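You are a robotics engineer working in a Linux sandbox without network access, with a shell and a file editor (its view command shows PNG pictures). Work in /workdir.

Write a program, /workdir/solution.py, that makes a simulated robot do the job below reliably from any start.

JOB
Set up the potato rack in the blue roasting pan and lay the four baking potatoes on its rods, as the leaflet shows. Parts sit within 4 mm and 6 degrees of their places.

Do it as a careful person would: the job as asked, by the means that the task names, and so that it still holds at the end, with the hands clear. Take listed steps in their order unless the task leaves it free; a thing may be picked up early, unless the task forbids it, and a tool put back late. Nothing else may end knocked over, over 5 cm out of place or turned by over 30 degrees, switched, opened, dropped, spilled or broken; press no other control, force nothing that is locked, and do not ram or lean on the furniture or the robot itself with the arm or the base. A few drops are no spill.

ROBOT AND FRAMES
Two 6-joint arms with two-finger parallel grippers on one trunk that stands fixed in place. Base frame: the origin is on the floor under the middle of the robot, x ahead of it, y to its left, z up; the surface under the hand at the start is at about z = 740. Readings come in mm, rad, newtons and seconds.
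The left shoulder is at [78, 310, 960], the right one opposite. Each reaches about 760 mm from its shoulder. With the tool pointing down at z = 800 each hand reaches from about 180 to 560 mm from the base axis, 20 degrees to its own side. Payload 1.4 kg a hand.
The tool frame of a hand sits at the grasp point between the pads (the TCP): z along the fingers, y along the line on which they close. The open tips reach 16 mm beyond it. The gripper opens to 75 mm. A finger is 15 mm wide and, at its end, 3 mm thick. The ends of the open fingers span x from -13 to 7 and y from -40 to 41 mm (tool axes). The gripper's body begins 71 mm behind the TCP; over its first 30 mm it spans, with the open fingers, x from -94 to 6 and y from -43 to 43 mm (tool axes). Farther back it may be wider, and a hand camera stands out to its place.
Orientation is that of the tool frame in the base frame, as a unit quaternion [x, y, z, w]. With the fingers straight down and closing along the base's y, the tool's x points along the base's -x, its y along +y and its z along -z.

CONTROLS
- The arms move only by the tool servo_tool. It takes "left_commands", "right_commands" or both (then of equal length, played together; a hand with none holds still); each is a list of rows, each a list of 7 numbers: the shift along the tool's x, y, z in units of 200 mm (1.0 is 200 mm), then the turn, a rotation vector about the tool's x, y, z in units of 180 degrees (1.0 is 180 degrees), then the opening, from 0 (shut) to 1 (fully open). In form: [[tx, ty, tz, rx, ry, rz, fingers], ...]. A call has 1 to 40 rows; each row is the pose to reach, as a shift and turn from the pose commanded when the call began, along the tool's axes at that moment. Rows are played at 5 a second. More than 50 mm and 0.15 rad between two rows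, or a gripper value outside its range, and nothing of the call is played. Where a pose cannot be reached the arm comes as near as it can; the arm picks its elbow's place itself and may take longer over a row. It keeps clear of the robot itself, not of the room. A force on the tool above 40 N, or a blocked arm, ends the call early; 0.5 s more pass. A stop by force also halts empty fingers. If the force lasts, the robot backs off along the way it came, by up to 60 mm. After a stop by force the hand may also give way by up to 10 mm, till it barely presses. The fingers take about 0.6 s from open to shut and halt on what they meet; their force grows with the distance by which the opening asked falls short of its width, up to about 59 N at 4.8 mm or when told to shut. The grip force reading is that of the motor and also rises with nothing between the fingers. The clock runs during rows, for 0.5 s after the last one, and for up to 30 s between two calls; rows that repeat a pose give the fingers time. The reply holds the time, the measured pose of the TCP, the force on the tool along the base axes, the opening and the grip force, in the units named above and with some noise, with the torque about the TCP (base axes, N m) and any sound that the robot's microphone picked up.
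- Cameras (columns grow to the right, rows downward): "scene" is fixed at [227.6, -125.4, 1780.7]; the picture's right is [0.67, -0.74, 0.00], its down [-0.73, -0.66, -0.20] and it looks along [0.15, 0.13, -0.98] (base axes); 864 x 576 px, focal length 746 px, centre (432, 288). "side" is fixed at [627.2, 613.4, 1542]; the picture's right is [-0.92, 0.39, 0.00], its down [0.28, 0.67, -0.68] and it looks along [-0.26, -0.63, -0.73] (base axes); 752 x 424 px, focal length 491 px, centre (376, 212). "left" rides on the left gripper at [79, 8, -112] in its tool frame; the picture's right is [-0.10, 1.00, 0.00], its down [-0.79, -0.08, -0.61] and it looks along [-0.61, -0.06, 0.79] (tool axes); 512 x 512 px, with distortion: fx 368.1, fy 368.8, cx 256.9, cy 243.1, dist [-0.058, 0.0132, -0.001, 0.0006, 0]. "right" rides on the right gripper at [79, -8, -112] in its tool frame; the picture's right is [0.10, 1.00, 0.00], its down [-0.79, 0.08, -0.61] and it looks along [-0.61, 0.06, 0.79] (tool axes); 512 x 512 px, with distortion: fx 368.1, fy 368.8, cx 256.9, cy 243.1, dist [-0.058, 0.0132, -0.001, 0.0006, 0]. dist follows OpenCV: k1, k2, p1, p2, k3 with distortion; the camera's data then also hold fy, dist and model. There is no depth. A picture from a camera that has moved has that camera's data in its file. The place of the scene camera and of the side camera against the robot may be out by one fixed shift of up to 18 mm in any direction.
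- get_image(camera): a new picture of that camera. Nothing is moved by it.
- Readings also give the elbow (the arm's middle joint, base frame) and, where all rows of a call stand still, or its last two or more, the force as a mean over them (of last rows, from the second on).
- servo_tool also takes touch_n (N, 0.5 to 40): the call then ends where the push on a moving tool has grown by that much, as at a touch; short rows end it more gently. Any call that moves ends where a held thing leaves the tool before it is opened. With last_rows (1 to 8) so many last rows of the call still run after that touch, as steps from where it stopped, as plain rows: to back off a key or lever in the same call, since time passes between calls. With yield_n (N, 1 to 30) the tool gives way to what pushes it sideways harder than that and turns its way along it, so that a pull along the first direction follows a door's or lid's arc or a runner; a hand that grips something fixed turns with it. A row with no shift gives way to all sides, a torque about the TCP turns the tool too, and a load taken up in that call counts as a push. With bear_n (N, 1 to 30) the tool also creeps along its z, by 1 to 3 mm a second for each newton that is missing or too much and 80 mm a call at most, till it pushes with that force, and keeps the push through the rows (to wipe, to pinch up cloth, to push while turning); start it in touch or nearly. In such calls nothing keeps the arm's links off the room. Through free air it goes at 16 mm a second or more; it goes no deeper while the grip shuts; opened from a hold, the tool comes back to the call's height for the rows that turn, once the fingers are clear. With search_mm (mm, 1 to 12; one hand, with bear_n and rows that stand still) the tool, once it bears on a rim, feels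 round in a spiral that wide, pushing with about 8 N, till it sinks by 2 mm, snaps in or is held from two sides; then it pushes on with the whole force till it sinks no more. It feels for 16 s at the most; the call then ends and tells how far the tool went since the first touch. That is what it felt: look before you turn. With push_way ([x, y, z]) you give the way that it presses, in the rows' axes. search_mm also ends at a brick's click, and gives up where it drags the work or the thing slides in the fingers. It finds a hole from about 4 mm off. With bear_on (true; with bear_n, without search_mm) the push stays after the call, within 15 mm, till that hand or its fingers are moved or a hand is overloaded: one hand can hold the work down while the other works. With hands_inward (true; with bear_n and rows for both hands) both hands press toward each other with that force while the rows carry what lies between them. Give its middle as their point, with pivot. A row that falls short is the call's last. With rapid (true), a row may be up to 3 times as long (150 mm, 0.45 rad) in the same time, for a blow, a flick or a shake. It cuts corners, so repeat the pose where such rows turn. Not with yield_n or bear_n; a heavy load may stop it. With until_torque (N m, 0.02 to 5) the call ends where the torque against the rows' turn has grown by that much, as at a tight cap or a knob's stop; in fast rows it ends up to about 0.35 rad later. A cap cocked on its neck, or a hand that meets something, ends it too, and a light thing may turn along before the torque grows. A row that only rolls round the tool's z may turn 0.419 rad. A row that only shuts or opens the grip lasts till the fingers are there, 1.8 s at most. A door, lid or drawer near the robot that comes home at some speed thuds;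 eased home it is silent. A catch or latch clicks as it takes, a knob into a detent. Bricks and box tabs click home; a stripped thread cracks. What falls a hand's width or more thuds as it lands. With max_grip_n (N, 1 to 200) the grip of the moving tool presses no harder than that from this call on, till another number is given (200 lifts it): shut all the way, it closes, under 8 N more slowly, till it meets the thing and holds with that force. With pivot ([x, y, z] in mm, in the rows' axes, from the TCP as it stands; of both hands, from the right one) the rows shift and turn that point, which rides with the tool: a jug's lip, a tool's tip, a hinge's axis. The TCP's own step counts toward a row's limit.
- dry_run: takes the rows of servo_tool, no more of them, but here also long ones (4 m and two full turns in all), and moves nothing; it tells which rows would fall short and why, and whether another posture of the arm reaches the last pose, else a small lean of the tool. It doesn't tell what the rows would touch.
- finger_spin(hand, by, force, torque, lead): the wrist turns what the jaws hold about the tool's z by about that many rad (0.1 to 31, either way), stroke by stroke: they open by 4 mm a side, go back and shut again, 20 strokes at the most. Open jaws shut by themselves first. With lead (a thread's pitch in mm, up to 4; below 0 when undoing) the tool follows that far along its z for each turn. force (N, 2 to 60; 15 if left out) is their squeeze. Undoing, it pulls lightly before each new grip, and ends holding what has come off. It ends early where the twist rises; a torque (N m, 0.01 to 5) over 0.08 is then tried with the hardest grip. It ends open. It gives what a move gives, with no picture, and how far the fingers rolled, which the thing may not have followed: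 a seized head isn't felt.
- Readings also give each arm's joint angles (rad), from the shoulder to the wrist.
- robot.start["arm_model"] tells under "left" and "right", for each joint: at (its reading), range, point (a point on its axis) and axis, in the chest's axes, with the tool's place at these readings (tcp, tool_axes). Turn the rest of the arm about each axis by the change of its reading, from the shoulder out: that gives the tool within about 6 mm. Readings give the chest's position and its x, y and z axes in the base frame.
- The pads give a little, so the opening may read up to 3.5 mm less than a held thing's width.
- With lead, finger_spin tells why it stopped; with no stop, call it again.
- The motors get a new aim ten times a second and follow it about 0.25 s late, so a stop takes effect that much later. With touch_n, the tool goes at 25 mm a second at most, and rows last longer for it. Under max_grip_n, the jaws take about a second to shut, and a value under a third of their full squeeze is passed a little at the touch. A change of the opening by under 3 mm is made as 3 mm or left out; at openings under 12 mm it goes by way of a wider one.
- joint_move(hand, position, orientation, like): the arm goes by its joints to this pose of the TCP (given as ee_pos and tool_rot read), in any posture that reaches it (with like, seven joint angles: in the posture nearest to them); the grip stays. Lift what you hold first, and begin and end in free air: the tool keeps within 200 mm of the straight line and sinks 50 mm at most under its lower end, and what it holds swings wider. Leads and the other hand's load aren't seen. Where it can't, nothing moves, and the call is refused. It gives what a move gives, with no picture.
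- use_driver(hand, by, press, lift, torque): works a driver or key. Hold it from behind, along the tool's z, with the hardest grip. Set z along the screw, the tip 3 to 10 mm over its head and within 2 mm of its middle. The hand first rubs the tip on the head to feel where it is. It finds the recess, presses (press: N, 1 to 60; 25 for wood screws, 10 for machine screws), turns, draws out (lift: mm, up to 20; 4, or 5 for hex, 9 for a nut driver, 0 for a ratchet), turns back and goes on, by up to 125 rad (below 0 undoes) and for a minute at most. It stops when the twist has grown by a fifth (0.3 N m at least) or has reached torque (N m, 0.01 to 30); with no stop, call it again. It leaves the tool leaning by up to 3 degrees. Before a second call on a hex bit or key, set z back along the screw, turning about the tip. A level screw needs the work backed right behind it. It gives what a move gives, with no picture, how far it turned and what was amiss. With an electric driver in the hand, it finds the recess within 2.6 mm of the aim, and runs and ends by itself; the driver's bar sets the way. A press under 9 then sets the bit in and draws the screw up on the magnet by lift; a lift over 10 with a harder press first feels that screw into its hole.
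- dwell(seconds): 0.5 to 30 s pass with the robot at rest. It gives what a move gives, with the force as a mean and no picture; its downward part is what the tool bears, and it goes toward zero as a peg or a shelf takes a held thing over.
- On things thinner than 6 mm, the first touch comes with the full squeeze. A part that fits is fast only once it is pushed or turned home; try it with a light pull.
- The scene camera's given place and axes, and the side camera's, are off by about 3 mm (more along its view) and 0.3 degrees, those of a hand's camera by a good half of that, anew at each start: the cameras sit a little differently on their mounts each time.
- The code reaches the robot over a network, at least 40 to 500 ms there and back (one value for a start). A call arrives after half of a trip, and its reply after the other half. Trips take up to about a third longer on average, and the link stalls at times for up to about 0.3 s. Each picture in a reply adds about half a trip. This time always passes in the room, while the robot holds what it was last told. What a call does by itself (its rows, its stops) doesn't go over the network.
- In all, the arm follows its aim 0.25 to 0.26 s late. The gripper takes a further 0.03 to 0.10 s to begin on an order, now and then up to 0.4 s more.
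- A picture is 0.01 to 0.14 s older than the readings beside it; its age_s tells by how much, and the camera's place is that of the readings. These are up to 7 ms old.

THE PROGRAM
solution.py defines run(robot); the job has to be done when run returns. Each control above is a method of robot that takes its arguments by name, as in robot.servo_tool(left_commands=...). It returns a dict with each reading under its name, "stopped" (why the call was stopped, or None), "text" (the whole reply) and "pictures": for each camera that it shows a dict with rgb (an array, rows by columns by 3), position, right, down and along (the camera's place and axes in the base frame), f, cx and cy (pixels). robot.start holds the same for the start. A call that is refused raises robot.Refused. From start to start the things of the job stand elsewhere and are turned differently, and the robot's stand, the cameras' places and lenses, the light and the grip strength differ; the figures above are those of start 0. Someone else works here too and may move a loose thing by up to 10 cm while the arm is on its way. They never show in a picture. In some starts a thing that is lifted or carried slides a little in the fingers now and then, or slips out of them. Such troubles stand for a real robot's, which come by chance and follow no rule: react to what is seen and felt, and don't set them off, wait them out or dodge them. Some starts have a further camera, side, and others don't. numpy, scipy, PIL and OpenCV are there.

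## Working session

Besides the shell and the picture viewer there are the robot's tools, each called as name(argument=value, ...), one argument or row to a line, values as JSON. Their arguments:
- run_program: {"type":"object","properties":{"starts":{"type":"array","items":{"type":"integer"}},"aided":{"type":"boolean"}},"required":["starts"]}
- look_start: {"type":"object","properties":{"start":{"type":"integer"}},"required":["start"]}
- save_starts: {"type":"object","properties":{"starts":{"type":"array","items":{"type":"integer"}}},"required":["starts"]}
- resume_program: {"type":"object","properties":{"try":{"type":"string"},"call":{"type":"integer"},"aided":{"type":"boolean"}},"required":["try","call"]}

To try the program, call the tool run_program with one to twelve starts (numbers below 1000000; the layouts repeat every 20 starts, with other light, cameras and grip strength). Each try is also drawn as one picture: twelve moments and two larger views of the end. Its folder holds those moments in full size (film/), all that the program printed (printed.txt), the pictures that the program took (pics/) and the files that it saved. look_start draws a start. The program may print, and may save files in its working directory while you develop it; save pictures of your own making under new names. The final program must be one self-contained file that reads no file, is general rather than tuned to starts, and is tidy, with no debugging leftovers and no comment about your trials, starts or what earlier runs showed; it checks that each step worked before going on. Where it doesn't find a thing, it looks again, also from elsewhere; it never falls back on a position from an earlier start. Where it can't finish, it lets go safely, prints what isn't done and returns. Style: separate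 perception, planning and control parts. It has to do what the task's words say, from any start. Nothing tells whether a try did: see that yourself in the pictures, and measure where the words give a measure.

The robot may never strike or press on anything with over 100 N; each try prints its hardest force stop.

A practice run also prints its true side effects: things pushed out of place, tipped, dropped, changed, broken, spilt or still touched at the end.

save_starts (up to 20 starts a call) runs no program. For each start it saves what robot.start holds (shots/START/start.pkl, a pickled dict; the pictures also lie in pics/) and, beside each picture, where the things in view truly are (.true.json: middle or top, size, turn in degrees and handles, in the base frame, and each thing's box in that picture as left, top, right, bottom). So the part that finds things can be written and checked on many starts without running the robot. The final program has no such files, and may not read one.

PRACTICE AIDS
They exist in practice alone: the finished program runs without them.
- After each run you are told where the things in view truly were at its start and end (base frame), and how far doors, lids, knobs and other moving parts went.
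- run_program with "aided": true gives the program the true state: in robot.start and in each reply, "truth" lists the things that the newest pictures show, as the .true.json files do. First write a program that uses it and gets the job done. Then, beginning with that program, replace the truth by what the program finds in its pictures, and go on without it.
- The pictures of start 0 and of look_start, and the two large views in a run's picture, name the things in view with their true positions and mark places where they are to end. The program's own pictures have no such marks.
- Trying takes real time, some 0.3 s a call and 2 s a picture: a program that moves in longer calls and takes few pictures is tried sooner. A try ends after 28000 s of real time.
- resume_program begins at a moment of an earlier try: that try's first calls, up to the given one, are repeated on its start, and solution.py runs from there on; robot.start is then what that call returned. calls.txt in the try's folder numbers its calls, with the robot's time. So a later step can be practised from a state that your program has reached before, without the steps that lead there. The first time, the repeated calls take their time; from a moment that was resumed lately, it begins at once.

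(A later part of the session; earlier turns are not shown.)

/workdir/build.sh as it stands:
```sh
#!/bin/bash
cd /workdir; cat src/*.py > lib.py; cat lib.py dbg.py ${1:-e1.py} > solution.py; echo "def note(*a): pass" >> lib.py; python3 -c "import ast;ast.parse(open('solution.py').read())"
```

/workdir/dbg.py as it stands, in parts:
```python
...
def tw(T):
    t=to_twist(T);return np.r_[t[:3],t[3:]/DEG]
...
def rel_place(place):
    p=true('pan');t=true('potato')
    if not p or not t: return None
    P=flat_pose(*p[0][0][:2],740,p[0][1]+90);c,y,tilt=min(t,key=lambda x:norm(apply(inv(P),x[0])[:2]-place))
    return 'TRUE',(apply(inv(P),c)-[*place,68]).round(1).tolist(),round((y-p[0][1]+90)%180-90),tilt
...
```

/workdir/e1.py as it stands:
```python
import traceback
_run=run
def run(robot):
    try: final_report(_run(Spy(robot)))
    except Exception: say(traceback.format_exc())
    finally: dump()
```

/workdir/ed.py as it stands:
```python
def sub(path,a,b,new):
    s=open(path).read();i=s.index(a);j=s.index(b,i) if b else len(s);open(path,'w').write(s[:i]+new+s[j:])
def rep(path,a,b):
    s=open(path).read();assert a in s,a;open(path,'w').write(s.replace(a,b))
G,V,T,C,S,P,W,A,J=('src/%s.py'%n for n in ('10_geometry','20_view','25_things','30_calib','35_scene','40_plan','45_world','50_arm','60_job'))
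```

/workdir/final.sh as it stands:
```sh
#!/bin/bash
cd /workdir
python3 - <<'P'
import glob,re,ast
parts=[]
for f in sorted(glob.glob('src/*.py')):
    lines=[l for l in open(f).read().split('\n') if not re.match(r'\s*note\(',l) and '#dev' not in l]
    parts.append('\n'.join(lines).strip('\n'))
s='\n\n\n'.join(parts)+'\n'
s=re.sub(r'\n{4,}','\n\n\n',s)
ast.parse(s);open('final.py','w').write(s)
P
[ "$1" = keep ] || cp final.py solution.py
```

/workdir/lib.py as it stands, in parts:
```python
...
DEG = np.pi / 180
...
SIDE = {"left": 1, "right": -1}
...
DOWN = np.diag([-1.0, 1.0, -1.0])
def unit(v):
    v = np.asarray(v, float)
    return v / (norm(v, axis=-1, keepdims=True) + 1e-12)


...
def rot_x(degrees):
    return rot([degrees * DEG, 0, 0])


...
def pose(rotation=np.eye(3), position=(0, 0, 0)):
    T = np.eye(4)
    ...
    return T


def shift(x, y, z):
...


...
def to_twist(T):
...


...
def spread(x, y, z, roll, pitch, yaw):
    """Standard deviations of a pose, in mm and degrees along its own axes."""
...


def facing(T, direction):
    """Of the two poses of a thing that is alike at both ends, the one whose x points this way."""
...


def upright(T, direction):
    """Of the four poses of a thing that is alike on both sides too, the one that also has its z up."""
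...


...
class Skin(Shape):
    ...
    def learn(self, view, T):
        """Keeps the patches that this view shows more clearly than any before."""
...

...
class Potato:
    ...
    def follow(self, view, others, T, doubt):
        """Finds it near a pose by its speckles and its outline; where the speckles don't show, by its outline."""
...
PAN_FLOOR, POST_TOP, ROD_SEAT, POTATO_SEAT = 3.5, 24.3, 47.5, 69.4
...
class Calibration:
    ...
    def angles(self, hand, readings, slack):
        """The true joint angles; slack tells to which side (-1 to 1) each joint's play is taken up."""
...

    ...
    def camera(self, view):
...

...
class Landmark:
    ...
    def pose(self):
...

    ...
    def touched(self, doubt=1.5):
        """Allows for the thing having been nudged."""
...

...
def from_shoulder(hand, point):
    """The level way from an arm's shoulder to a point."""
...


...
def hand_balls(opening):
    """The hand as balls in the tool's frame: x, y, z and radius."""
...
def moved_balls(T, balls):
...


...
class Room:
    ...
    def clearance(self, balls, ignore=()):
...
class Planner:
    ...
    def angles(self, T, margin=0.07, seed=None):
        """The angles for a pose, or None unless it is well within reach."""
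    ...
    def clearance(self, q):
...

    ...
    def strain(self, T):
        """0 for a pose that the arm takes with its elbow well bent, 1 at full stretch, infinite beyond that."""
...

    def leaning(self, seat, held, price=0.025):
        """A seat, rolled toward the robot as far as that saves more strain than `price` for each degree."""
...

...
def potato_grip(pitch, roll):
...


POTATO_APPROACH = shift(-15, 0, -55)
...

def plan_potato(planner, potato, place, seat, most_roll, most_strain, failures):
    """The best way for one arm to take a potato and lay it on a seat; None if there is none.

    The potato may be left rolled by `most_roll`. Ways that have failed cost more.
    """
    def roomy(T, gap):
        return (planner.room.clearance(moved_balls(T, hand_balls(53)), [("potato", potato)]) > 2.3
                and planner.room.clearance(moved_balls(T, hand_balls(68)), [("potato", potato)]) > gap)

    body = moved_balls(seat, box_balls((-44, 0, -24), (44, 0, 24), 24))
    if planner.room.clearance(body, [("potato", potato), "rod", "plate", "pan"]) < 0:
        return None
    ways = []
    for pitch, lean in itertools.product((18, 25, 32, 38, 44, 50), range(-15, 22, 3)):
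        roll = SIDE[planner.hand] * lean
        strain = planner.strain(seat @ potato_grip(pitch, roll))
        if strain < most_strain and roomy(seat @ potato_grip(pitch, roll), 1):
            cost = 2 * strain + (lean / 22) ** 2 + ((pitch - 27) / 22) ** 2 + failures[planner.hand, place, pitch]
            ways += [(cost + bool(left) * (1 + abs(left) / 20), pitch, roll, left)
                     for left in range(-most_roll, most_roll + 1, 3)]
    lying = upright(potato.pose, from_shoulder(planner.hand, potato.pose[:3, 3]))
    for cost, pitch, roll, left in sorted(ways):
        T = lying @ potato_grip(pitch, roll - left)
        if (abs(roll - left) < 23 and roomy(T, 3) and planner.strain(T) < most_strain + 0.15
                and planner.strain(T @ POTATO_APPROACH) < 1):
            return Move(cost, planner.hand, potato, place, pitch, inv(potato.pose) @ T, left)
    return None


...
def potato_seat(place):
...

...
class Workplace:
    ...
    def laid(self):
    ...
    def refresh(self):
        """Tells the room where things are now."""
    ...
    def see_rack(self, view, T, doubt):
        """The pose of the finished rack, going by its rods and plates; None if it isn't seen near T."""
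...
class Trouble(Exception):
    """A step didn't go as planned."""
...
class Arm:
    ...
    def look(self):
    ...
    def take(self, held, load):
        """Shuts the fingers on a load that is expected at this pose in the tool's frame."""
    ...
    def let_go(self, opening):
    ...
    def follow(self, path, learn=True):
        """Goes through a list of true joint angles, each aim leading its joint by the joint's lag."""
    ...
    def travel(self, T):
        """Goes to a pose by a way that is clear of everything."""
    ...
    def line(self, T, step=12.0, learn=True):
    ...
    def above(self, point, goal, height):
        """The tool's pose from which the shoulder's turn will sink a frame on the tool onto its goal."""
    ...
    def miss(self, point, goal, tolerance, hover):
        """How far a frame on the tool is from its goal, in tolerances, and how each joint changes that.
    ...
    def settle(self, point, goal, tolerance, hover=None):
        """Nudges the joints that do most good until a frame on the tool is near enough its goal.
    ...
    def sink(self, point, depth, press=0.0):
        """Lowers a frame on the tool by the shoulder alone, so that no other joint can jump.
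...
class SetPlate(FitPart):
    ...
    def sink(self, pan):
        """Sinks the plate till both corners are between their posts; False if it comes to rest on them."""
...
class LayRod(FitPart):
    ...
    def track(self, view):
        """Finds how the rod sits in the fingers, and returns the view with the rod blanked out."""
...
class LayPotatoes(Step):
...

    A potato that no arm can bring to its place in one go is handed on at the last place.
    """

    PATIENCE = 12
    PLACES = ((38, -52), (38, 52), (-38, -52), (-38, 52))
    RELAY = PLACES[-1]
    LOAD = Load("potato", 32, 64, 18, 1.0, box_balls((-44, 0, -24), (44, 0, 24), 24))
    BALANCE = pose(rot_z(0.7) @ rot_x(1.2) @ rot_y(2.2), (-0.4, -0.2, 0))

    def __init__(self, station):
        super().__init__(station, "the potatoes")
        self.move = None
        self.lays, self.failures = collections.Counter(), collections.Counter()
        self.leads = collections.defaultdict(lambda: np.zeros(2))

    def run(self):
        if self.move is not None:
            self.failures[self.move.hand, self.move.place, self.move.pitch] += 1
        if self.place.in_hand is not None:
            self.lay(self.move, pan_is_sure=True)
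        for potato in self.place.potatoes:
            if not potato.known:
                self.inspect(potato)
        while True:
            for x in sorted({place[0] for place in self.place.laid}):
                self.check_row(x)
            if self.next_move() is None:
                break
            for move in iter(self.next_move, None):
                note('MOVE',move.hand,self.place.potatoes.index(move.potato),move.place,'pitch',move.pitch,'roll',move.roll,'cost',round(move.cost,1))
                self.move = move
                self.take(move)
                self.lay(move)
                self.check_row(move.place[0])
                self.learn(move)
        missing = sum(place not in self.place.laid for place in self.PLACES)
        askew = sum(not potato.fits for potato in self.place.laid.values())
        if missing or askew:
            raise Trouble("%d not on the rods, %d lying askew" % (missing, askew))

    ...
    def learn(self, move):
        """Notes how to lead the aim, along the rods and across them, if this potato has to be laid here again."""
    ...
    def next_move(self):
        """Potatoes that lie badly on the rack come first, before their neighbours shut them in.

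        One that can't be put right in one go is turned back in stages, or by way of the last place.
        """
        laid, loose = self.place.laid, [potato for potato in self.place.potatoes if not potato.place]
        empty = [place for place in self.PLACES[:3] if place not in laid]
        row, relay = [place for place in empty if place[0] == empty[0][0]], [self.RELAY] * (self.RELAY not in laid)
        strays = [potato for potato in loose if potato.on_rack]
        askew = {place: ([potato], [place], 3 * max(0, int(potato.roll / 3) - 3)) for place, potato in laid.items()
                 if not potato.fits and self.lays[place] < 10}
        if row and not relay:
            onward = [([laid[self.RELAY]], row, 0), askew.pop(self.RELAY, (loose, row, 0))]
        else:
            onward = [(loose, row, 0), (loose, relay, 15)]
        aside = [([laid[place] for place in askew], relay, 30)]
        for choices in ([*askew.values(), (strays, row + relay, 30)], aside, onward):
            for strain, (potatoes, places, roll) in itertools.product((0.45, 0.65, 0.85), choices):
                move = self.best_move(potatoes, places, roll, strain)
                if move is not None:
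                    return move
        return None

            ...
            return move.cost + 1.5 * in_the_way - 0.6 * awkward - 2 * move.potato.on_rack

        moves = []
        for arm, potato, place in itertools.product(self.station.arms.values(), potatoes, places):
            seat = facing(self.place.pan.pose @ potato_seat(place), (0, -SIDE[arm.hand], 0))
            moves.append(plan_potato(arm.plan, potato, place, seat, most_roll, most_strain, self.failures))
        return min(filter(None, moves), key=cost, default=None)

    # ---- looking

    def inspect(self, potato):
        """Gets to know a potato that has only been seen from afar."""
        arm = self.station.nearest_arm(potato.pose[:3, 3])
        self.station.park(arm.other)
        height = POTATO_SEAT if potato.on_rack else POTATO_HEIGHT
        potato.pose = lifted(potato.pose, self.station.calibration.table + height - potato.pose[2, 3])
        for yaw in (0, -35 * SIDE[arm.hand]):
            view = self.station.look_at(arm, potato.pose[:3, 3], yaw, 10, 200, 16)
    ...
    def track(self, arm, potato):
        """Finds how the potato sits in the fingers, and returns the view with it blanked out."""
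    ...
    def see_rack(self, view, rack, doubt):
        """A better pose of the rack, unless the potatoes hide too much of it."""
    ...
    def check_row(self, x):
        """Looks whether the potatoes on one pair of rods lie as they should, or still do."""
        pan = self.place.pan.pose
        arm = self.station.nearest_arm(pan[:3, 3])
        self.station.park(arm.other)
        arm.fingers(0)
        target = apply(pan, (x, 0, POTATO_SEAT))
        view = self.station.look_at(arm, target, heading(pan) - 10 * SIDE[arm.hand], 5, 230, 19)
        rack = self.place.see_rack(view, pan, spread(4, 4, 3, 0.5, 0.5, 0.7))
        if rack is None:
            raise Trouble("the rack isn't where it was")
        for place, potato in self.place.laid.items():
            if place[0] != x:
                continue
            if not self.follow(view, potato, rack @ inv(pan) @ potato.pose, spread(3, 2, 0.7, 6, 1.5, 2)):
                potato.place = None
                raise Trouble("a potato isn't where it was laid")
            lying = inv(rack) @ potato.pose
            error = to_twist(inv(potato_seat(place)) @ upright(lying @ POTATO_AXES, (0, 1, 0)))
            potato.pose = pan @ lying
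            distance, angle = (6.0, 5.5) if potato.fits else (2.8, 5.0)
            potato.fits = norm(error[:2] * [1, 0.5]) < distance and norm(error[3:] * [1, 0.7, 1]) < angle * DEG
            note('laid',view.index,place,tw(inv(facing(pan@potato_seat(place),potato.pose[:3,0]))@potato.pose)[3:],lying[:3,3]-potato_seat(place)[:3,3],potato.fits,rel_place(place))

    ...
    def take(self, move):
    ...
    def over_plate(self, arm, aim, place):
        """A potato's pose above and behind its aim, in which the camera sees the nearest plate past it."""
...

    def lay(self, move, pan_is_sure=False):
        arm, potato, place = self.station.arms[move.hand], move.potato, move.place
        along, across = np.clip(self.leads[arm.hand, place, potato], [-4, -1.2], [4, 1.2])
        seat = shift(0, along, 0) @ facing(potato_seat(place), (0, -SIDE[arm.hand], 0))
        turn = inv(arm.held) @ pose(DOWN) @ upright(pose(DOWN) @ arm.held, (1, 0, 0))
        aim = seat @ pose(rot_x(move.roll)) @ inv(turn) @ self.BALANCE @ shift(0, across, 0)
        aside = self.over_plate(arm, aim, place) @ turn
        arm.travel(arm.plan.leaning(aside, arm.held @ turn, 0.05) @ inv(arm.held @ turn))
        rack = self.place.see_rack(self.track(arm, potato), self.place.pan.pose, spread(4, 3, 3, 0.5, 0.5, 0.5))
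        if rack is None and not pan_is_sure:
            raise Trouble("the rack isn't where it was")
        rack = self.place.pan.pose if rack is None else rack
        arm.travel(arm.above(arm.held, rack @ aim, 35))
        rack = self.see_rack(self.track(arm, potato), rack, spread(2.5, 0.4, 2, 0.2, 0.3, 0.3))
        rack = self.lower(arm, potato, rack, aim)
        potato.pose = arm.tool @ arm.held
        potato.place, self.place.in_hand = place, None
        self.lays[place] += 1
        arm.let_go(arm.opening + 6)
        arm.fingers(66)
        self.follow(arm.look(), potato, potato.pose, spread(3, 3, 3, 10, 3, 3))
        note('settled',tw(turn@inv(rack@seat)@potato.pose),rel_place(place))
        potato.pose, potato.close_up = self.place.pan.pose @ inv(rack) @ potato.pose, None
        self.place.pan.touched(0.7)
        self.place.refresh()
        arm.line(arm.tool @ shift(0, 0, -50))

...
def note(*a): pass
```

```bash
cd /workdir && grep -v "^   fit" runs/038_start74/log.txt | awk '/^MOVE /{p=1} p' | grep -E "^(MOVE|aligned|sunk|TROUBLE)" | cut -c1-100 | head -14; cat > /tmp/e.py <<'E'
exec(open('ed.py').read())
sub(P,'def plan_potato(','    body = moved_balls','''def has_room(room, potato, T, gap):
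    """Whether a hand at T clears all but this potato, both when it holds it and, by `gap`, when it is open."""
    return all(room.clearance(moved_balls(T, hand_balls(opening)), [("potato", potato)]) > least
               for opening, least in ((53, 2.3), (68, gap)))


def plan_potato(planner, potato, place, seat, most_roll, most_strain, failures):
    """The best way for one arm to take a potato and lay it on a seat; None if there is none.

    The potato may be left rolled by `most_roll`. Ways that have failed cost more.
    """
''')
rep(P,"roomy(seat @ potato_grip(pitch, roll), 1)","has_room(planner.room, potato, seat @ potato_grip(pitch, roll), 1)")
rep(P,"(abs(roll - left) < 23 and roomy(T, 3) and planner.strain(T) < most_strain + 0.15\n                and planner.strain(T @ POTATO_APPROACH) < 1):",
 "(abs(roll - left) < 23 and has_room(planner.room, potato, T, 3)\n                and planner.strain(T) < most_strain + 0.15 and planner.strain(T @ POTATO_APPROACH) < 1):")
rep(J,"            self.lay(self.move, pan_is_sure=True)\n","            self.lay(pan_is_sure=True)\n")
rep(J,'''            for move in iter(self.next_move, None):
                note('MOVE',move.hand,self.place.potatoes.index(move.potato),move.place,'pitch',move.pitch,'roll',move.roll,'cost',round(move.cost,1))
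                self.move = move
                self.take(move)
                self.lay(move)
                self.check_row(move.place[0])
                self.learn(move)
''','''            for move in iter(self.next_move, None):
                note('MOVE',move.hand,self.place.potatoes.index(move.potato),move.place,'pitch',move.pitch,'roll',move.roll,'cost',round(move.cost,1))
                self.move = move
                self.take(move)
                self.lay()
                self.check_row(self.move.place[0])
                self.learn(self.move)
''')
rep(J,'''        aside = [([laid[place] for place in askew], relay, 30)]
        for choices in ([*askew.values(), (strays, row + relay, 30)], aside, onward):
''','''        mending = [*askew.values(), (strays, row + relay, 30), ([laid[place] for place in askew], relay, 30)]
        for choices in (mending, onward):
''')
rep(J,'''    # ---- looking
''','''    def eased(self, arm, move):
        """Another way to lay the potato in the hand: at the last place if that is free, and rolled so far
        that the fingers clear the rods."""
        self.failures[move.hand, move.place, move.pitch] += 1
        places = [self.RELAY] * (self.RELAY not in self.place.laid) + [move.place]
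        for place, roll in itertools.product(places, sorted(range(-30, 31, 3), key=abs)):
            other = move._replace(place=place, roll=roll)
            tool = self.place.pan.pose @ self.aim(arm, other) @ inv(arm.held)
            if arm.plan.strain(tool) < 0.85 and has_room(self.place.room, move.potato, tool, 1):
                return other
        return move

    @staticmethod
    def turn(arm):
        """The half turns that bring the potato in the hand upright, with its x away from the camera."""
        return inv(arm.held) @ pose(DOWN) @ upright(pose(DOWN) @ arm.held, (1, 0, 0))

    def aim(self, arm, move):
        """The pose, in the rack's frame, at which the potato in the hand is to be let go."""
        along, across = np.clip(self.leads[arm.hand, move.place, move.potato], [-4, -1.2], [4, 1.2])
        seat = shift(0, along, 0) @ facing(potato_seat(move.place), (0, -SIDE[arm.hand], 0))
        return seat @ pose(rot_x(move.roll)) @ inv(self.turn(arm)) @ self.BALANCE @ shift(0, across, 0)

    # ---- looking
''')
sub(J,'''            distance, angle = (6.0, 5.5)''',"            note('laid'",'''            distance, angle = (6.0, 6.8) if potato.fits else (2.8, 5.8)
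            tipped = error[5] * np.sign(lying[2, 2]) < -2 * DEG
            potato.fits = norm(error[:2] * [1, 0.5]) < distance and norm(error[3:]) < angle * DEG and not tipped
''')
sub(J,'    def lay(self, move, pan_is_sure=False):','def run(robot):','''    def lay(self, pan_is_sure=False):
        arm, potato = self.station.arms[self.move.hand], self.move.potato
        rack = self.lower(arm, self.move, self.carry(arm, self.move, pan_is_sure))
        if rack is None:
            self.move = self.eased(arm, self.move)
            note('MOVE',arm.hand,self.place.potatoes.index(potato),self.move.place,'pitch',self.move.pitch,'roll',self.move.roll,'eased')
            rack = self.lower(arm, self.move, self.carry(arm, self.move, True))
        if rack is None:
            raise Trouble("the potato doesn't come down between the rods")
        seat=facing(potato_seat(self.move.place),(0,-SIDE[arm.hand],0));turn=self.turn(arm) #dev
        potato.pose = arm.tool @ arm.held
        potato.place, self.place.in_hand = self.move.place, None
        self.lays[potato.place] += 1
        arm.let_go(arm.opening + 6)
        arm.fingers(66)
        self.follow(arm.look(), potato, potato.pose, spread(3, 3, 3, 10, 3, 3))
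        note('settled',tw(turn@inv(rack@seat)@potato.pose),rel_place(potato.place))
        potato.pose, potato.close_up = self.place.pan.pose @ inv(rack) @ potato.pose, None
        self.place.pan.touched(0.7)
        self.place.refresh()
        arm.line(arm.tool @ shift(0, 0, -50))

    def carry(self, arm, move, pan_is_sure):
        """Brings the potato over its place, and returns the rack's pose as seen on the way."""
        aim, turn, pan = self.aim(arm, move), self.turn(arm), self.place.pan.pose
        aside = self.over_plate(arm, aim, move.place) @ turn
        arm.travel(arm.plan.leaning(aside, arm.held @ turn, 0.05) @ inv(arm.held @ turn))
        rack = self.place.see_rack(self.track(arm, move.potato), pan, spread(4, 3, 3, 0.5, 0.5, 0.5))
        if rack is None and not pan_is_sure:
            raise Trouble("the rack isn't where it was")
        rack = pan if rack is None else rack
        arm.travel(arm.above(arm.held, rack @ aim, 35))
        return self.see_rack(self.track(arm, move.potato), rack, spread(2.5, 0.4, 2, 0.2, 0.3, 0.3))

    def lower(self, arm, move, rack):
        """Sinks the potato to just above the rods, anew if it strays from midway between them.

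        The aim leads by the drift that the arm has in sinking. Returns the rack's pose as seen last, or
        None if the fingers are in the way of the rods or the potato keeps straying.
        """
        aim, tolerance, stops = self.aim(arm, move), spread(1.2, 0.6, 2.5, 1.5, 1.5, 1.0), 0
        drifts = [self.DRIFT * unit(from_shoulder(arm.hand, rack[:3, 3]))]
        for tries in range(5):
            lead = shift(*np.clip(-np.mean(drifts, 0), -2, 2))
            arm.line(arm.above(arm.held, lead @ rack @ aim, 8))
            for _ in range(6):
                rack = self.see_rack(self.track(arm, move.potato), rack, spread(1.5, 0.4, 1, 0.15, 0.2, 0.2))
                if arm.settle(arm.held, lead @ rack @ aim, tolerance, 7):
                    break
            note('aligned',_,round(arm.angles[2]/DEG),arm.miss(arm.held, lead @ rack @ aim, tolerance, 7)[0]*tolerance/spread(1,1,1,1,1,1))
            fingers = moved_balls(self.place.pan.pose @ aim @ inv(arm.held), hand_balls(arm.opening))
            note('gap',round(self.place.room.clearance(fingers),1),arm.opening,lead[:2,3],tw(inv(pose(DOWN))@arm.held@self.turn(arm)))
            if self.place.room.clearance(fingers) < -1.5:
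                return None
            for _ in range(3):
                height = (inv(rack) @ arm.tool @ arm.held)[2, 3] - POTATO_SEAT
                if height > 2.0:
                    arm.sink(arm.held, height - 0.8)
            error = to_twist(inv(rack @ aim) @ arm.tool @ arm.held) / spread(1.8, 0.9, 3, 2.5, 3, 1.4)
            note('sunk',tw(inv(rack@aim)@arm.tool@arm.held))
            if np.abs(error).max() < 1 + 0.12 * tries:
                return rack
            stops += abs(error[2]) > 1.3
            if stops == 2:
                return None
            drifts.append((arm.tool @ arm.held - lead @ rack @ aim)[:3, 3] * [1, 1, 0])
        return None


''')
rep(J,'''(-0.4, -0.2, 0))
''','''(-0.4, -0.2, 0))
    DRIFT = 0.8
''')
E
python3 /tmp/e.py && ./final.sh keep && python3 lint.py && ./build.sh e1.py && python3 rt4.py 0 2>&1 | grep row; cat simrun.py | head -30
```

```text
MOVE right 0 (38, 52) pitch 50 roll 0 cost 2.2
aligned 1 37 [ 0.24 -0.68  2.57 -0.88  0.31  0.13]
sunk [ 0.11 -0.1   0.76  0.61 -0.47 -0.18]
MOVE left 2 (-38, 52) pitch 32 roll 0 cost 0.4
aligned 1 60 [ 0.91 -0.3   1.6   0.13 -0.25 -0.32]
sunk [-1.5  -0.78  1.3  -0.45  0.39  0.29]
MOVE right 2 (38, -52) pitch 32 roll 0 cost 0.7
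aligned 1 52 [-0.21  0.35 -0.2  -1.13  0.94  0.72]
sunk [ 0.16 -0.11 -0.38  1.11 -0.95 -0.71]
MOVE left 3 (-38, -52) pitch 44 roll 0 cost 1.5
aligned 0 61 [-0.23  0.3  -0.32 -0.1  -0.5  -0.33]
sunk [ 0.13 -0.41  0.52  0.15  0.47  0.33]
MOVE left 1 (-38, 52) pitch 44 roll 0 cost 1.2
aligned 0 59 [ 0.71  0.46 -1.94 -0.03 -0.33  0.35]
unused local find 662 {'view'}
2739 lines
(585, -50) row ['r r r> r r> r r r r r> ', 'l r> l> - r> - l l> - r> ']
(585, 50) row ['r r r> r r> r - l> - l> ', 'l l l l l - l l> l l> ']
(581, -64) row ['r r r r r r r r r r ', 'r r r> r r> r l l> - r> ']
import sys,runpy,sim
F=sim.Fake(int(sys.argv[1]));F.dwell=lambda seconds:dict(F.r,stopped=None,text='')
runpy.run_path('solution.py')['run'](F)
```

```bash
cd /workdir && ls && cat build.sh final.sh && wc -l src/* && cmp solution.py <(cat solution.py) && ls runs | tail -8
```

```text
a2.py
ba.py
ba2.py
ba3.pkl
ba3_y.pkl
base.py
build.sh
cand_plate.pkl
cand_rod.pkl
d1.py
dbg.py
dev.py
dr1.py
dr2.py
dr3.py
dr4.py
dr5.py
e1.py
e2.py
e3.py
e4.py
e5.py
e6.py
e7.py
ed.py
extra.py
final.py
final.sh
fit3.pkl
fit_plate.pkl
fit_rod.pkl
g1.py
g1_0.pkl
g1_0.txt
g1_1.pkl
g1_1.txt
g2.py
g3.py
g4.py
g5.py
j1.py
judge.py
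k1.py
k2.py
kin.py
l4.py
l5.py
last.py
lays.py
lays2.py
lays3.py
lib.py
lint.py
m1.py
m10.py
m2.py
m3.py
m4.py
m5.py
m6.py
m7.py
m8.py
m9.py
mont.py
moved.py
mt1.py
mv1.py
o1.txt
p1.py
pb.pkl
pb1.py
pb2.py
pb_out.pkl
pb_out2.pkl
pics
plate_views.pkl
pot.pkl
pot_terms6.pkl
pot_terms7.pkl
pot_terms8.pkl
pt1.py
q1.py
q2.py
q3.py
r1.py
r2.py
r3.py
r4.py
r5.py
r6.py
r7.py
r8.py
rt1.py
rt2.py
rt3.py
rt4.py
runs
s1.py
s2.py
s3.py
s4.py
s5.py
s6.py
s7.py
s8.py
s9.py
shots
sim.py
simrun.py
solution.py
src
src_028
src_033
src_036
src_037
src_old1
src_old2
start0
t1.py
t10.py
t2.py
t3.py
t4.py
t5.py
t6.py
t7.py
t8.py
t9.py
v
v16.pkl
v16b.pkl
vis.py
#!/bin/bash
cd /workdir; cat src/*.py > lib.py; cat lib.py dbg.py ${1:-e1.py} > solution.py; echo "def note(*a): pass" >> lib.py; python3 -c "import ast;ast.parse(open('solution.py').read())"
#!/bin/bash
cd /workdir
python3 - <<'P'
import glob,re,ast
parts=[]
for f in sorted(glob.glob('src/*.py')):
    lines=[l for l in open(f).read().split('\n') if not re.match(r'\s*note\(',l) and '#dev' not in l]
    parts.append('\n'.join(lines).strip('\n'))
s='\n\n\n'.join(parts)+'\n'
s=re.sub(r'\n{4,}','\n\n\n',s)
ast.parse(s);open('final.py','w').write(s)
P
[ "$1" = keep ] || cp final.py solution.py
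   158 src/10_geometry.py
   280 src/20_view.py
   514 src/25_things.py
   100 src/30_calib.py
   101 src/35_scene.py
    63 src/36_stray.py
   263 src/40_plan.py
   164 src/45_world.py
   264 src/50_arm.py
   201 src/55_station.py
   665 src/60_job.py
  2773 total
037_start75
037_start76
037_start77
037_start78
037_start79
038_start74
038_start78
038_start79
```

```bash
cd /workdir && diff -ru src_037 src | head -400
```

```text
diff -ru src_037/40_plan.py src/40_plan.py
--- src_037/40_plan.py	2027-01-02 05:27:23.337195161 +0000
+++ src/40_plan.py	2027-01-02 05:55:07.262050863 +0000
@@ -230,15 +230,17 @@
 Move = collections.namedtuple("Move", "cost hand potato place pitch grip roll")
 
 
+def has_room(room, potato, T, gap):
+    """Whether a hand at T clears all but this potato, both when it holds it and, by `gap`, when it is open."""
+    return all(room.clearance(moved_balls(T, hand_balls(opening)), [("potato", potato)]) > least
+               for opening, least in ((53, 2.3), (68, gap)))
+
+
 def plan_potato(planner, potato, place, seat, most_roll, most_strain, failures):
     """The best way for one arm to take a potato and lay it on a seat; None if there is none.
 
     The potato may be left rolled by `most_roll`. Ways that have failed cost more.
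     """
-    def roomy(T, gap):
-        return (planner.room.clearance(moved_balls(T, hand_balls(53)), [("potato", potato)]) > 2.3
-                and planner.room.clearance(moved_balls(T, hand_balls(68)), [("potato", potato)]) > gap)
-
     body = moved_balls(seat, box_balls((-44, 0, -24), (44, 0, 24), 24))
     if planner.room.clearance(body, [("potato", potato), "rod", "plate", "pan"]) < 0:
         return None
@@ -246,15 +248,15 @@
     for pitch, lean in itertools.product((18, 25, 32, 38, 44, 50), range(-15, 22, 3)):
         roll = SIDE[planner.hand] * lean
         strain = planner.strain(seat @ potato_grip(pitch, roll))
-        if strain < most_strain and roomy(seat @ potato_grip(pitch, roll), 1):
+        if strain < most_strain and has_room(planner.room, potato, seat @ potato_grip(pitch, roll), 1):
             cost = 2 * strain + (lean / 22) ** 2 + ((pitch - 27) / 22) ** 2 + failures[planner.hand, place, pitch]
             ways += [(cost + bool(left) * (1 + abs(left) / 20), pitch, roll, left)
                      for left in range(-most_roll, most_roll + 1, 3)]
     lying = upright(potato.pose, from_shoulder(planner.hand, potato.pose[:3, 3]))
     for cost, pitch, roll, left in sorted(ways):
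         T = lying @ potato_grip(pitch, roll - left)
-        if (abs(roll - left) < 23 and roomy(T, 3) and planner.strain(T) < most_strain + 0.15
-                and planner.strain(T @ POTATO_APPROACH) < 1):
+        if (abs(roll - left) < 23 and has_room(planner.room, potato, T, 3)
+                and planner.strain(T) < most_strain + 0.15 and planner.strain(T @ POTATO_APPROACH) < 1):
             return Move(cost, planner.hand, potato, place, pitch, inv(potato.pose) @ T, left)
     return None
 
diff -ru src_037/60_job.py src/60_job.py
--- src_037/60_job.py	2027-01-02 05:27:23.337509441 +0000
+++ src/60_job.py	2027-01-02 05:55:07.290131062 +0000
@@ -388,6 +388,7 @@
     RELAY = PLACES[-1]
     LOAD = Load("potato", 32, 64, 18, 1.0, box_balls((-44, 0, -24), (44, 0, 24), 24))
     BALANCE = pose(rot_z(0.7) @ rot_x(1.2) @ rot_y(2.2), (-0.4, -0.2, 0))
+    DRIFT = 0.8
 
     def __init__(self, station):
         super().__init__(station, "the potatoes")
@@ -399,7 +400,7 @@
         if self.move is not None:
             self.failures[self.move.hand, self.move.place, self.move.pitch] += 1
         if self.place.in_hand is not None:
-            self.lay(self.move, pan_is_sure=True)
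+            self.lay(pan_is_sure=True)
         for potato in self.place.potatoes:
             if not potato.known:
                 self.inspect(potato)
@@ -412,9 +413,9 @@
                 note('MOVE',move.hand,self.place.potatoes.index(move.potato),move.place,'pitch',move.pitch,'roll',move.roll,'cost',round(move.cost,1))
                 self.move = move
                 self.take(move)
-                self.lay(move)
-                self.check_row(move.place[0])
-                self.learn(move)
+                self.lay()
+                self.check_row(self.move.place[0])
+                self.learn(self.move)
         missing = sum(place not in self.place.laid for place in self.PLACES)
         askew = sum(not potato.fits for potato in self.place.laid.values())
         if missing or askew:
@@ -444,8 +445,8 @@
             onward = [([laid[self.RELAY]], row, 0), askew.pop(self.RELAY, (loose, row, 0))]
         else:
             onward = [(loose, row, 0), (loose, relay, 15)]
-        aside = [([laid[place] for place in askew], relay, 30)]
-        for choices in ([*askew.values(), (strays, row + relay, 30)], aside, onward):
+        mending = [*askew.values(), (strays, row + relay, 30), ([laid[place] for place in askew], relay, 30)]
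+        for choices in (mending, onward):
             for strain, (potatoes, places, roll) in itertools.product((0.45, 0.65, 0.85), choices):
                 move = self.best_move(potatoes, places, roll, strain)
                 if move is not None:
@@ -464,6 +465,29 @@
             moves.append(plan_potato(arm.plan, potato, place, seat, most_roll, most_strain, self.failures))
         return min(filter(None, moves), key=cost, default=None)
 
+    def eased(self, arm, move):
+        """Another way to lay the potato in the hand: at the last place if that is free, and rolled so far
+        that the fingers clear the rods."""
+        self.failures[move.hand, move.place, move.pitch] += 1
+        places = [self.RELAY] * (self.RELAY not in self.place.laid) + [move.place]
+        for place, roll in itertools.product(places, sorted(range(-30, 31, 3), key=abs)):
+            other = move._replace(place=place, roll=roll)
+            tool = self.place.pan.pose @ self.aim(arm, other) @ inv(arm.held)
+            if arm.plan.strain(tool) < 0.85 and has_room(self.place.room, move.potato, tool, 1):
+                return other
+        return move
+
+    @staticmethod
+    def turn(arm):
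+        """The half turns that bring the potato in the hand upright, with its x away from the camera."""
+        return inv(arm.held) @ pose(DOWN) @ upright(pose(DOWN) @ arm.held, (1, 0, 0))
+
+    def aim(self, arm, move):
+        """The pose, in the rack's frame, at which the potato in the hand is to be let go."""
+        along, across = np.clip(self.leads[arm.hand, move.place, move.potato], [-4, -1.2], [4, 1.2])
+        seat = shift(0, along, 0) @ facing(potato_seat(move.place), (0, -SIDE[arm.hand], 0))
+        return seat @ pose(rot_x(move.roll)) @ inv(self.turn(arm)) @ self.BALANCE @ shift(0, across, 0)
+
     # ---- looking
 
     def inspect(self, potato):
@@ -526,8 +550,9 @@
             lying = inv(rack) @ potato.pose
             error = to_twist(inv(potato_seat(place)) @ upright(lying @ POTATO_AXES, (0, 1, 0)))
             potato.pose = pan @ lying
-            distance, angle = (6.0, 5.5) if potato.fits else (2.8, 5.0)
-            potato.fits = norm(error[:2] * [1, 0.5]) < distance and norm(error[3:] * [1, 0.7, 1]) < angle * DEG
+            distance, angle = (6.0, 6.8) if potato.fits else (2.8, 5.8)
+            tipped = error[5] * np.sign(lying[2, 2]) < -2 * DEG
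+            potato.fits = norm(error[:2] * [1, 0.5]) < distance and norm(error[3:]) < angle * DEG and not tipped
             note('laid',view.index,place,tw(inv(facing(pan@potato_seat(place),potato.pose[:3,0]))@potato.pose)[3:],lying[:3,3]-potato_seat(place)[:3,3],potato.fits,rel_place(place))
 
     # ---- handling
@@ -560,52 +585,73 @@
         poses = [shift(0, 60 * SIDE[arm.hand], height) @ aim for height in range(50, 140, 5)]
         return self.place.pan.pose @ min(poses, key=lambda T: abs(row_angle(T) - 24))
 
-    def lay(self, move, pan_is_sure=False):
-        arm, potato, place = self.station.arms[move.hand], move.potato, move.place
-        along, across = np.clip(self.leads[arm.hand, place, potato], [-4, -1.2], [4, 1.2])
-        seat = shift(0, along, 0) @ facing(potato_seat(place), (0, -SIDE[arm.hand], 0))
-        turn = inv(arm.held) @ pose(DOWN) @ upright(pose(DOWN) @ arm.held, (1, 0, 0))
-        aim = seat @ pose(rot_x(move.roll)) @ inv(turn) @ self.BALANCE @ shift(0, across, 0)
-        aside = self.over_plate(arm, aim, place) @ turn
-        arm.travel(arm.plan.leaning(aside, arm.held @ turn, 0.05) @ inv(arm.held @ turn))
-        rack = self.place.see_rack(self.track(arm, potato), self.place.pan.pose, spread(4, 3, 3, 0.5, 0.5, 0.5))
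-        if rack is None and not pan_is_sure:
-            raise Trouble("the rack isn't where it was")
-        rack = self.place.pan.pose if rack is None else rack
-        arm.travel(arm.above(arm.held, rack @ aim, 35))
-        rack = self.see_rack(self.track(arm, potato), rack, spread(2.5, 0.4, 2, 0.2, 0.3, 0.3))
-        rack = self.lower(arm, potato, rack, aim)
+    def lay(self, pan_is_sure=False):
+        arm, potato = self.station.arms[self.move.hand], self.move.potato
+        rack = self.lower(arm, self.move, self.carry(arm, self.move, pan_is_sure))
+        if rack is None:
+            self.move = self.eased(arm, self.move)
+            note('MOVE',arm.hand,self.place.potatoes.index(potato),self.move.place,'pitch',self.move.pitch,'roll',self.move.roll,'eased')
+            rack = self.lower(arm, self.move, self.carry(arm, self.move, True))
+        if rack is None:
+            raise Trouble("the potato doesn't come down between the rods")
+        seat=facing(potato_seat(self.move.place),(0,-SIDE[arm.hand],0));turn=self.turn(arm) #dev
         potato.pose = arm.tool @ arm.held
-        potato.place, self.place.in_hand = place, None
-        self.lays[place] += 1
+        potato.place, self.place.in_hand = self.move.place, None
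+        self.lays[potato.place] += 1
         arm.let_go(arm.opening + 6)
         arm.fingers(66)
         self.follow(arm.look(), potato, potato.pose, spread(3, 3, 3, 10, 3, 3))
-        note('settled',tw(turn@inv(rack@seat)@potato.pose),rel_place(place))
+        note('settled',tw(turn@inv(rack@seat)@potato.pose),rel_place(potato.place))
         potato.pose, potato.close_up = self.place.pan.pose @ inv(rack) @ potato.pose, None
         self.place.pan.touched(0.7)
         self.place.refresh()
         arm.line(arm.tool @ shift(0, 0, -50))
 
-    def lower(self, arm, potato, rack, aim):
-        """Sinks the potato to just above the rods, anew if it strays from midway between them."""
-        tolerance = spread(1.2, 0.6, 2.5, 1.5, 1.5, 1.0)
+    def carry(self, arm, move, pan_is_sure):
+        """Brings the potato over its place, and returns the rack's pose as seen on the way."""
+        aim, turn, pan = self.aim(arm, move), self.turn(arm), self.place.pan.pose
+        aside = self.over_plate(arm, aim, move.place) @ turn
+        arm.travel(arm.plan.leaning(aside, arm.held @ turn, 0.05) @ inv(arm.held @ turn))
+        rack = self.place.see_rack(self.track(arm, move.potato), pan, spread(4, 3, 3, 0.5, 0.5, 0.5))
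+        if rack is None and not pan_is_sure:
+            raise Trouble("the rack isn't where it was")
+        rack = pan if rack is None else rack
+        arm.travel(arm.above(arm.held, rack @ aim, 35))
+        return self.see_rack(self.track(arm, move.potato), rack, spread(2.5, 0.4, 2, 0.2, 0.3, 0.3))
+
+    def lower(self, arm, move, rack):
+        """Sinks the potato to just above the rods, anew if it strays from midway between them.
+
+        The aim leads by the drift that the arm has in sinking. Returns the rack's pose as seen last, or
+        None if the fingers are in the way of the rods or the potato keeps straying.
+        """
+        aim, tolerance, stops = self.aim(arm, move), spread(1.2, 0.6, 2.5, 1.5, 1.5, 1.0), 0
+        drifts = [self.DRIFT * unit(from_shoulder(arm.hand, rack[:3, 3]))]
         for tries in range(5):
-            arm.line(arm.above(arm.held, rack @ aim, 8))
+            lead = shift(*np.clip(-np.mean(drifts, 0), -2, 2))
+            arm.line(arm.above(arm.held, lead @ rack @ aim, 8))
             for _ in range(6):
-                rack = self.see_rack(self.track(arm, potato), rack, spread(1.5, 0.4, 1, 0.15, 0.2, 0.2))
-                if arm.settle(arm.held, rack @ aim, tolerance, 7):
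+                rack = self.see_rack(self.track(arm, move.potato), rack, spread(1.5, 0.4, 1, 0.15, 0.2, 0.2))
+                if arm.settle(arm.held, lead @ rack @ aim, tolerance, 7):
                     break
-            note('aligned',_,round(arm.angles[2]/DEG),arm.miss(arm.held, rack @ aim, tolerance, 7)[0]*tolerance/spread(1,1,1,1,1,1))
-            for _ in range(2):
+            note('aligned',_,round(arm.angles[2]/DEG),arm.miss(arm.held, lead @ rack @ aim, tolerance, 7)[0]*tolerance/spread(1,1,1,1,1,1))
+            fingers = moved_balls(self.place.pan.pose @ aim @ inv(arm.held), hand_balls(arm.opening))
+            note('gap',round(self.place.room.clearance(fingers),1),arm.opening,lead[:2,3],tw(inv(pose(DOWN))@arm.held@self.turn(arm)))
+            if self.place.room.clearance(fingers) < -1.5:
+                return None
+            for _ in range(3):
                 height = (inv(rack) @ arm.tool @ arm.held)[2, 3] - POTATO_SEAT
                 if height > 2.0:
                     arm.sink(arm.held, height - 0.8)
-            error = to_twist(inv(rack @ aim) @ arm.tool @ arm.held) / spread(1.8, 0.9, 4, 2.5, 3, 1.4)
+            error = to_twist(inv(rack @ aim) @ arm.tool @ arm.held) / spread(1.8, 0.9, 3, 2.5, 3, 1.4)
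             note('sunk',tw(inv(rack@aim)@arm.tool@arm.held))
-            if np.abs(error).max() < 1 + 0.2 * tries:
+            if np.abs(error).max() < 1 + 0.12 * tries:
                 return rack
-        raise Trouble("the potato doesn't come down between the rods")
+            stops += abs(error[2]) > 1.3
+            if stops == 2:
+                return None
+            drifts.append((arm.tool @ arm.held - lead @ rack @ aim)[:3, 3] * [1, 1, 0])
+        return None
 
 
 def run(robot):
```

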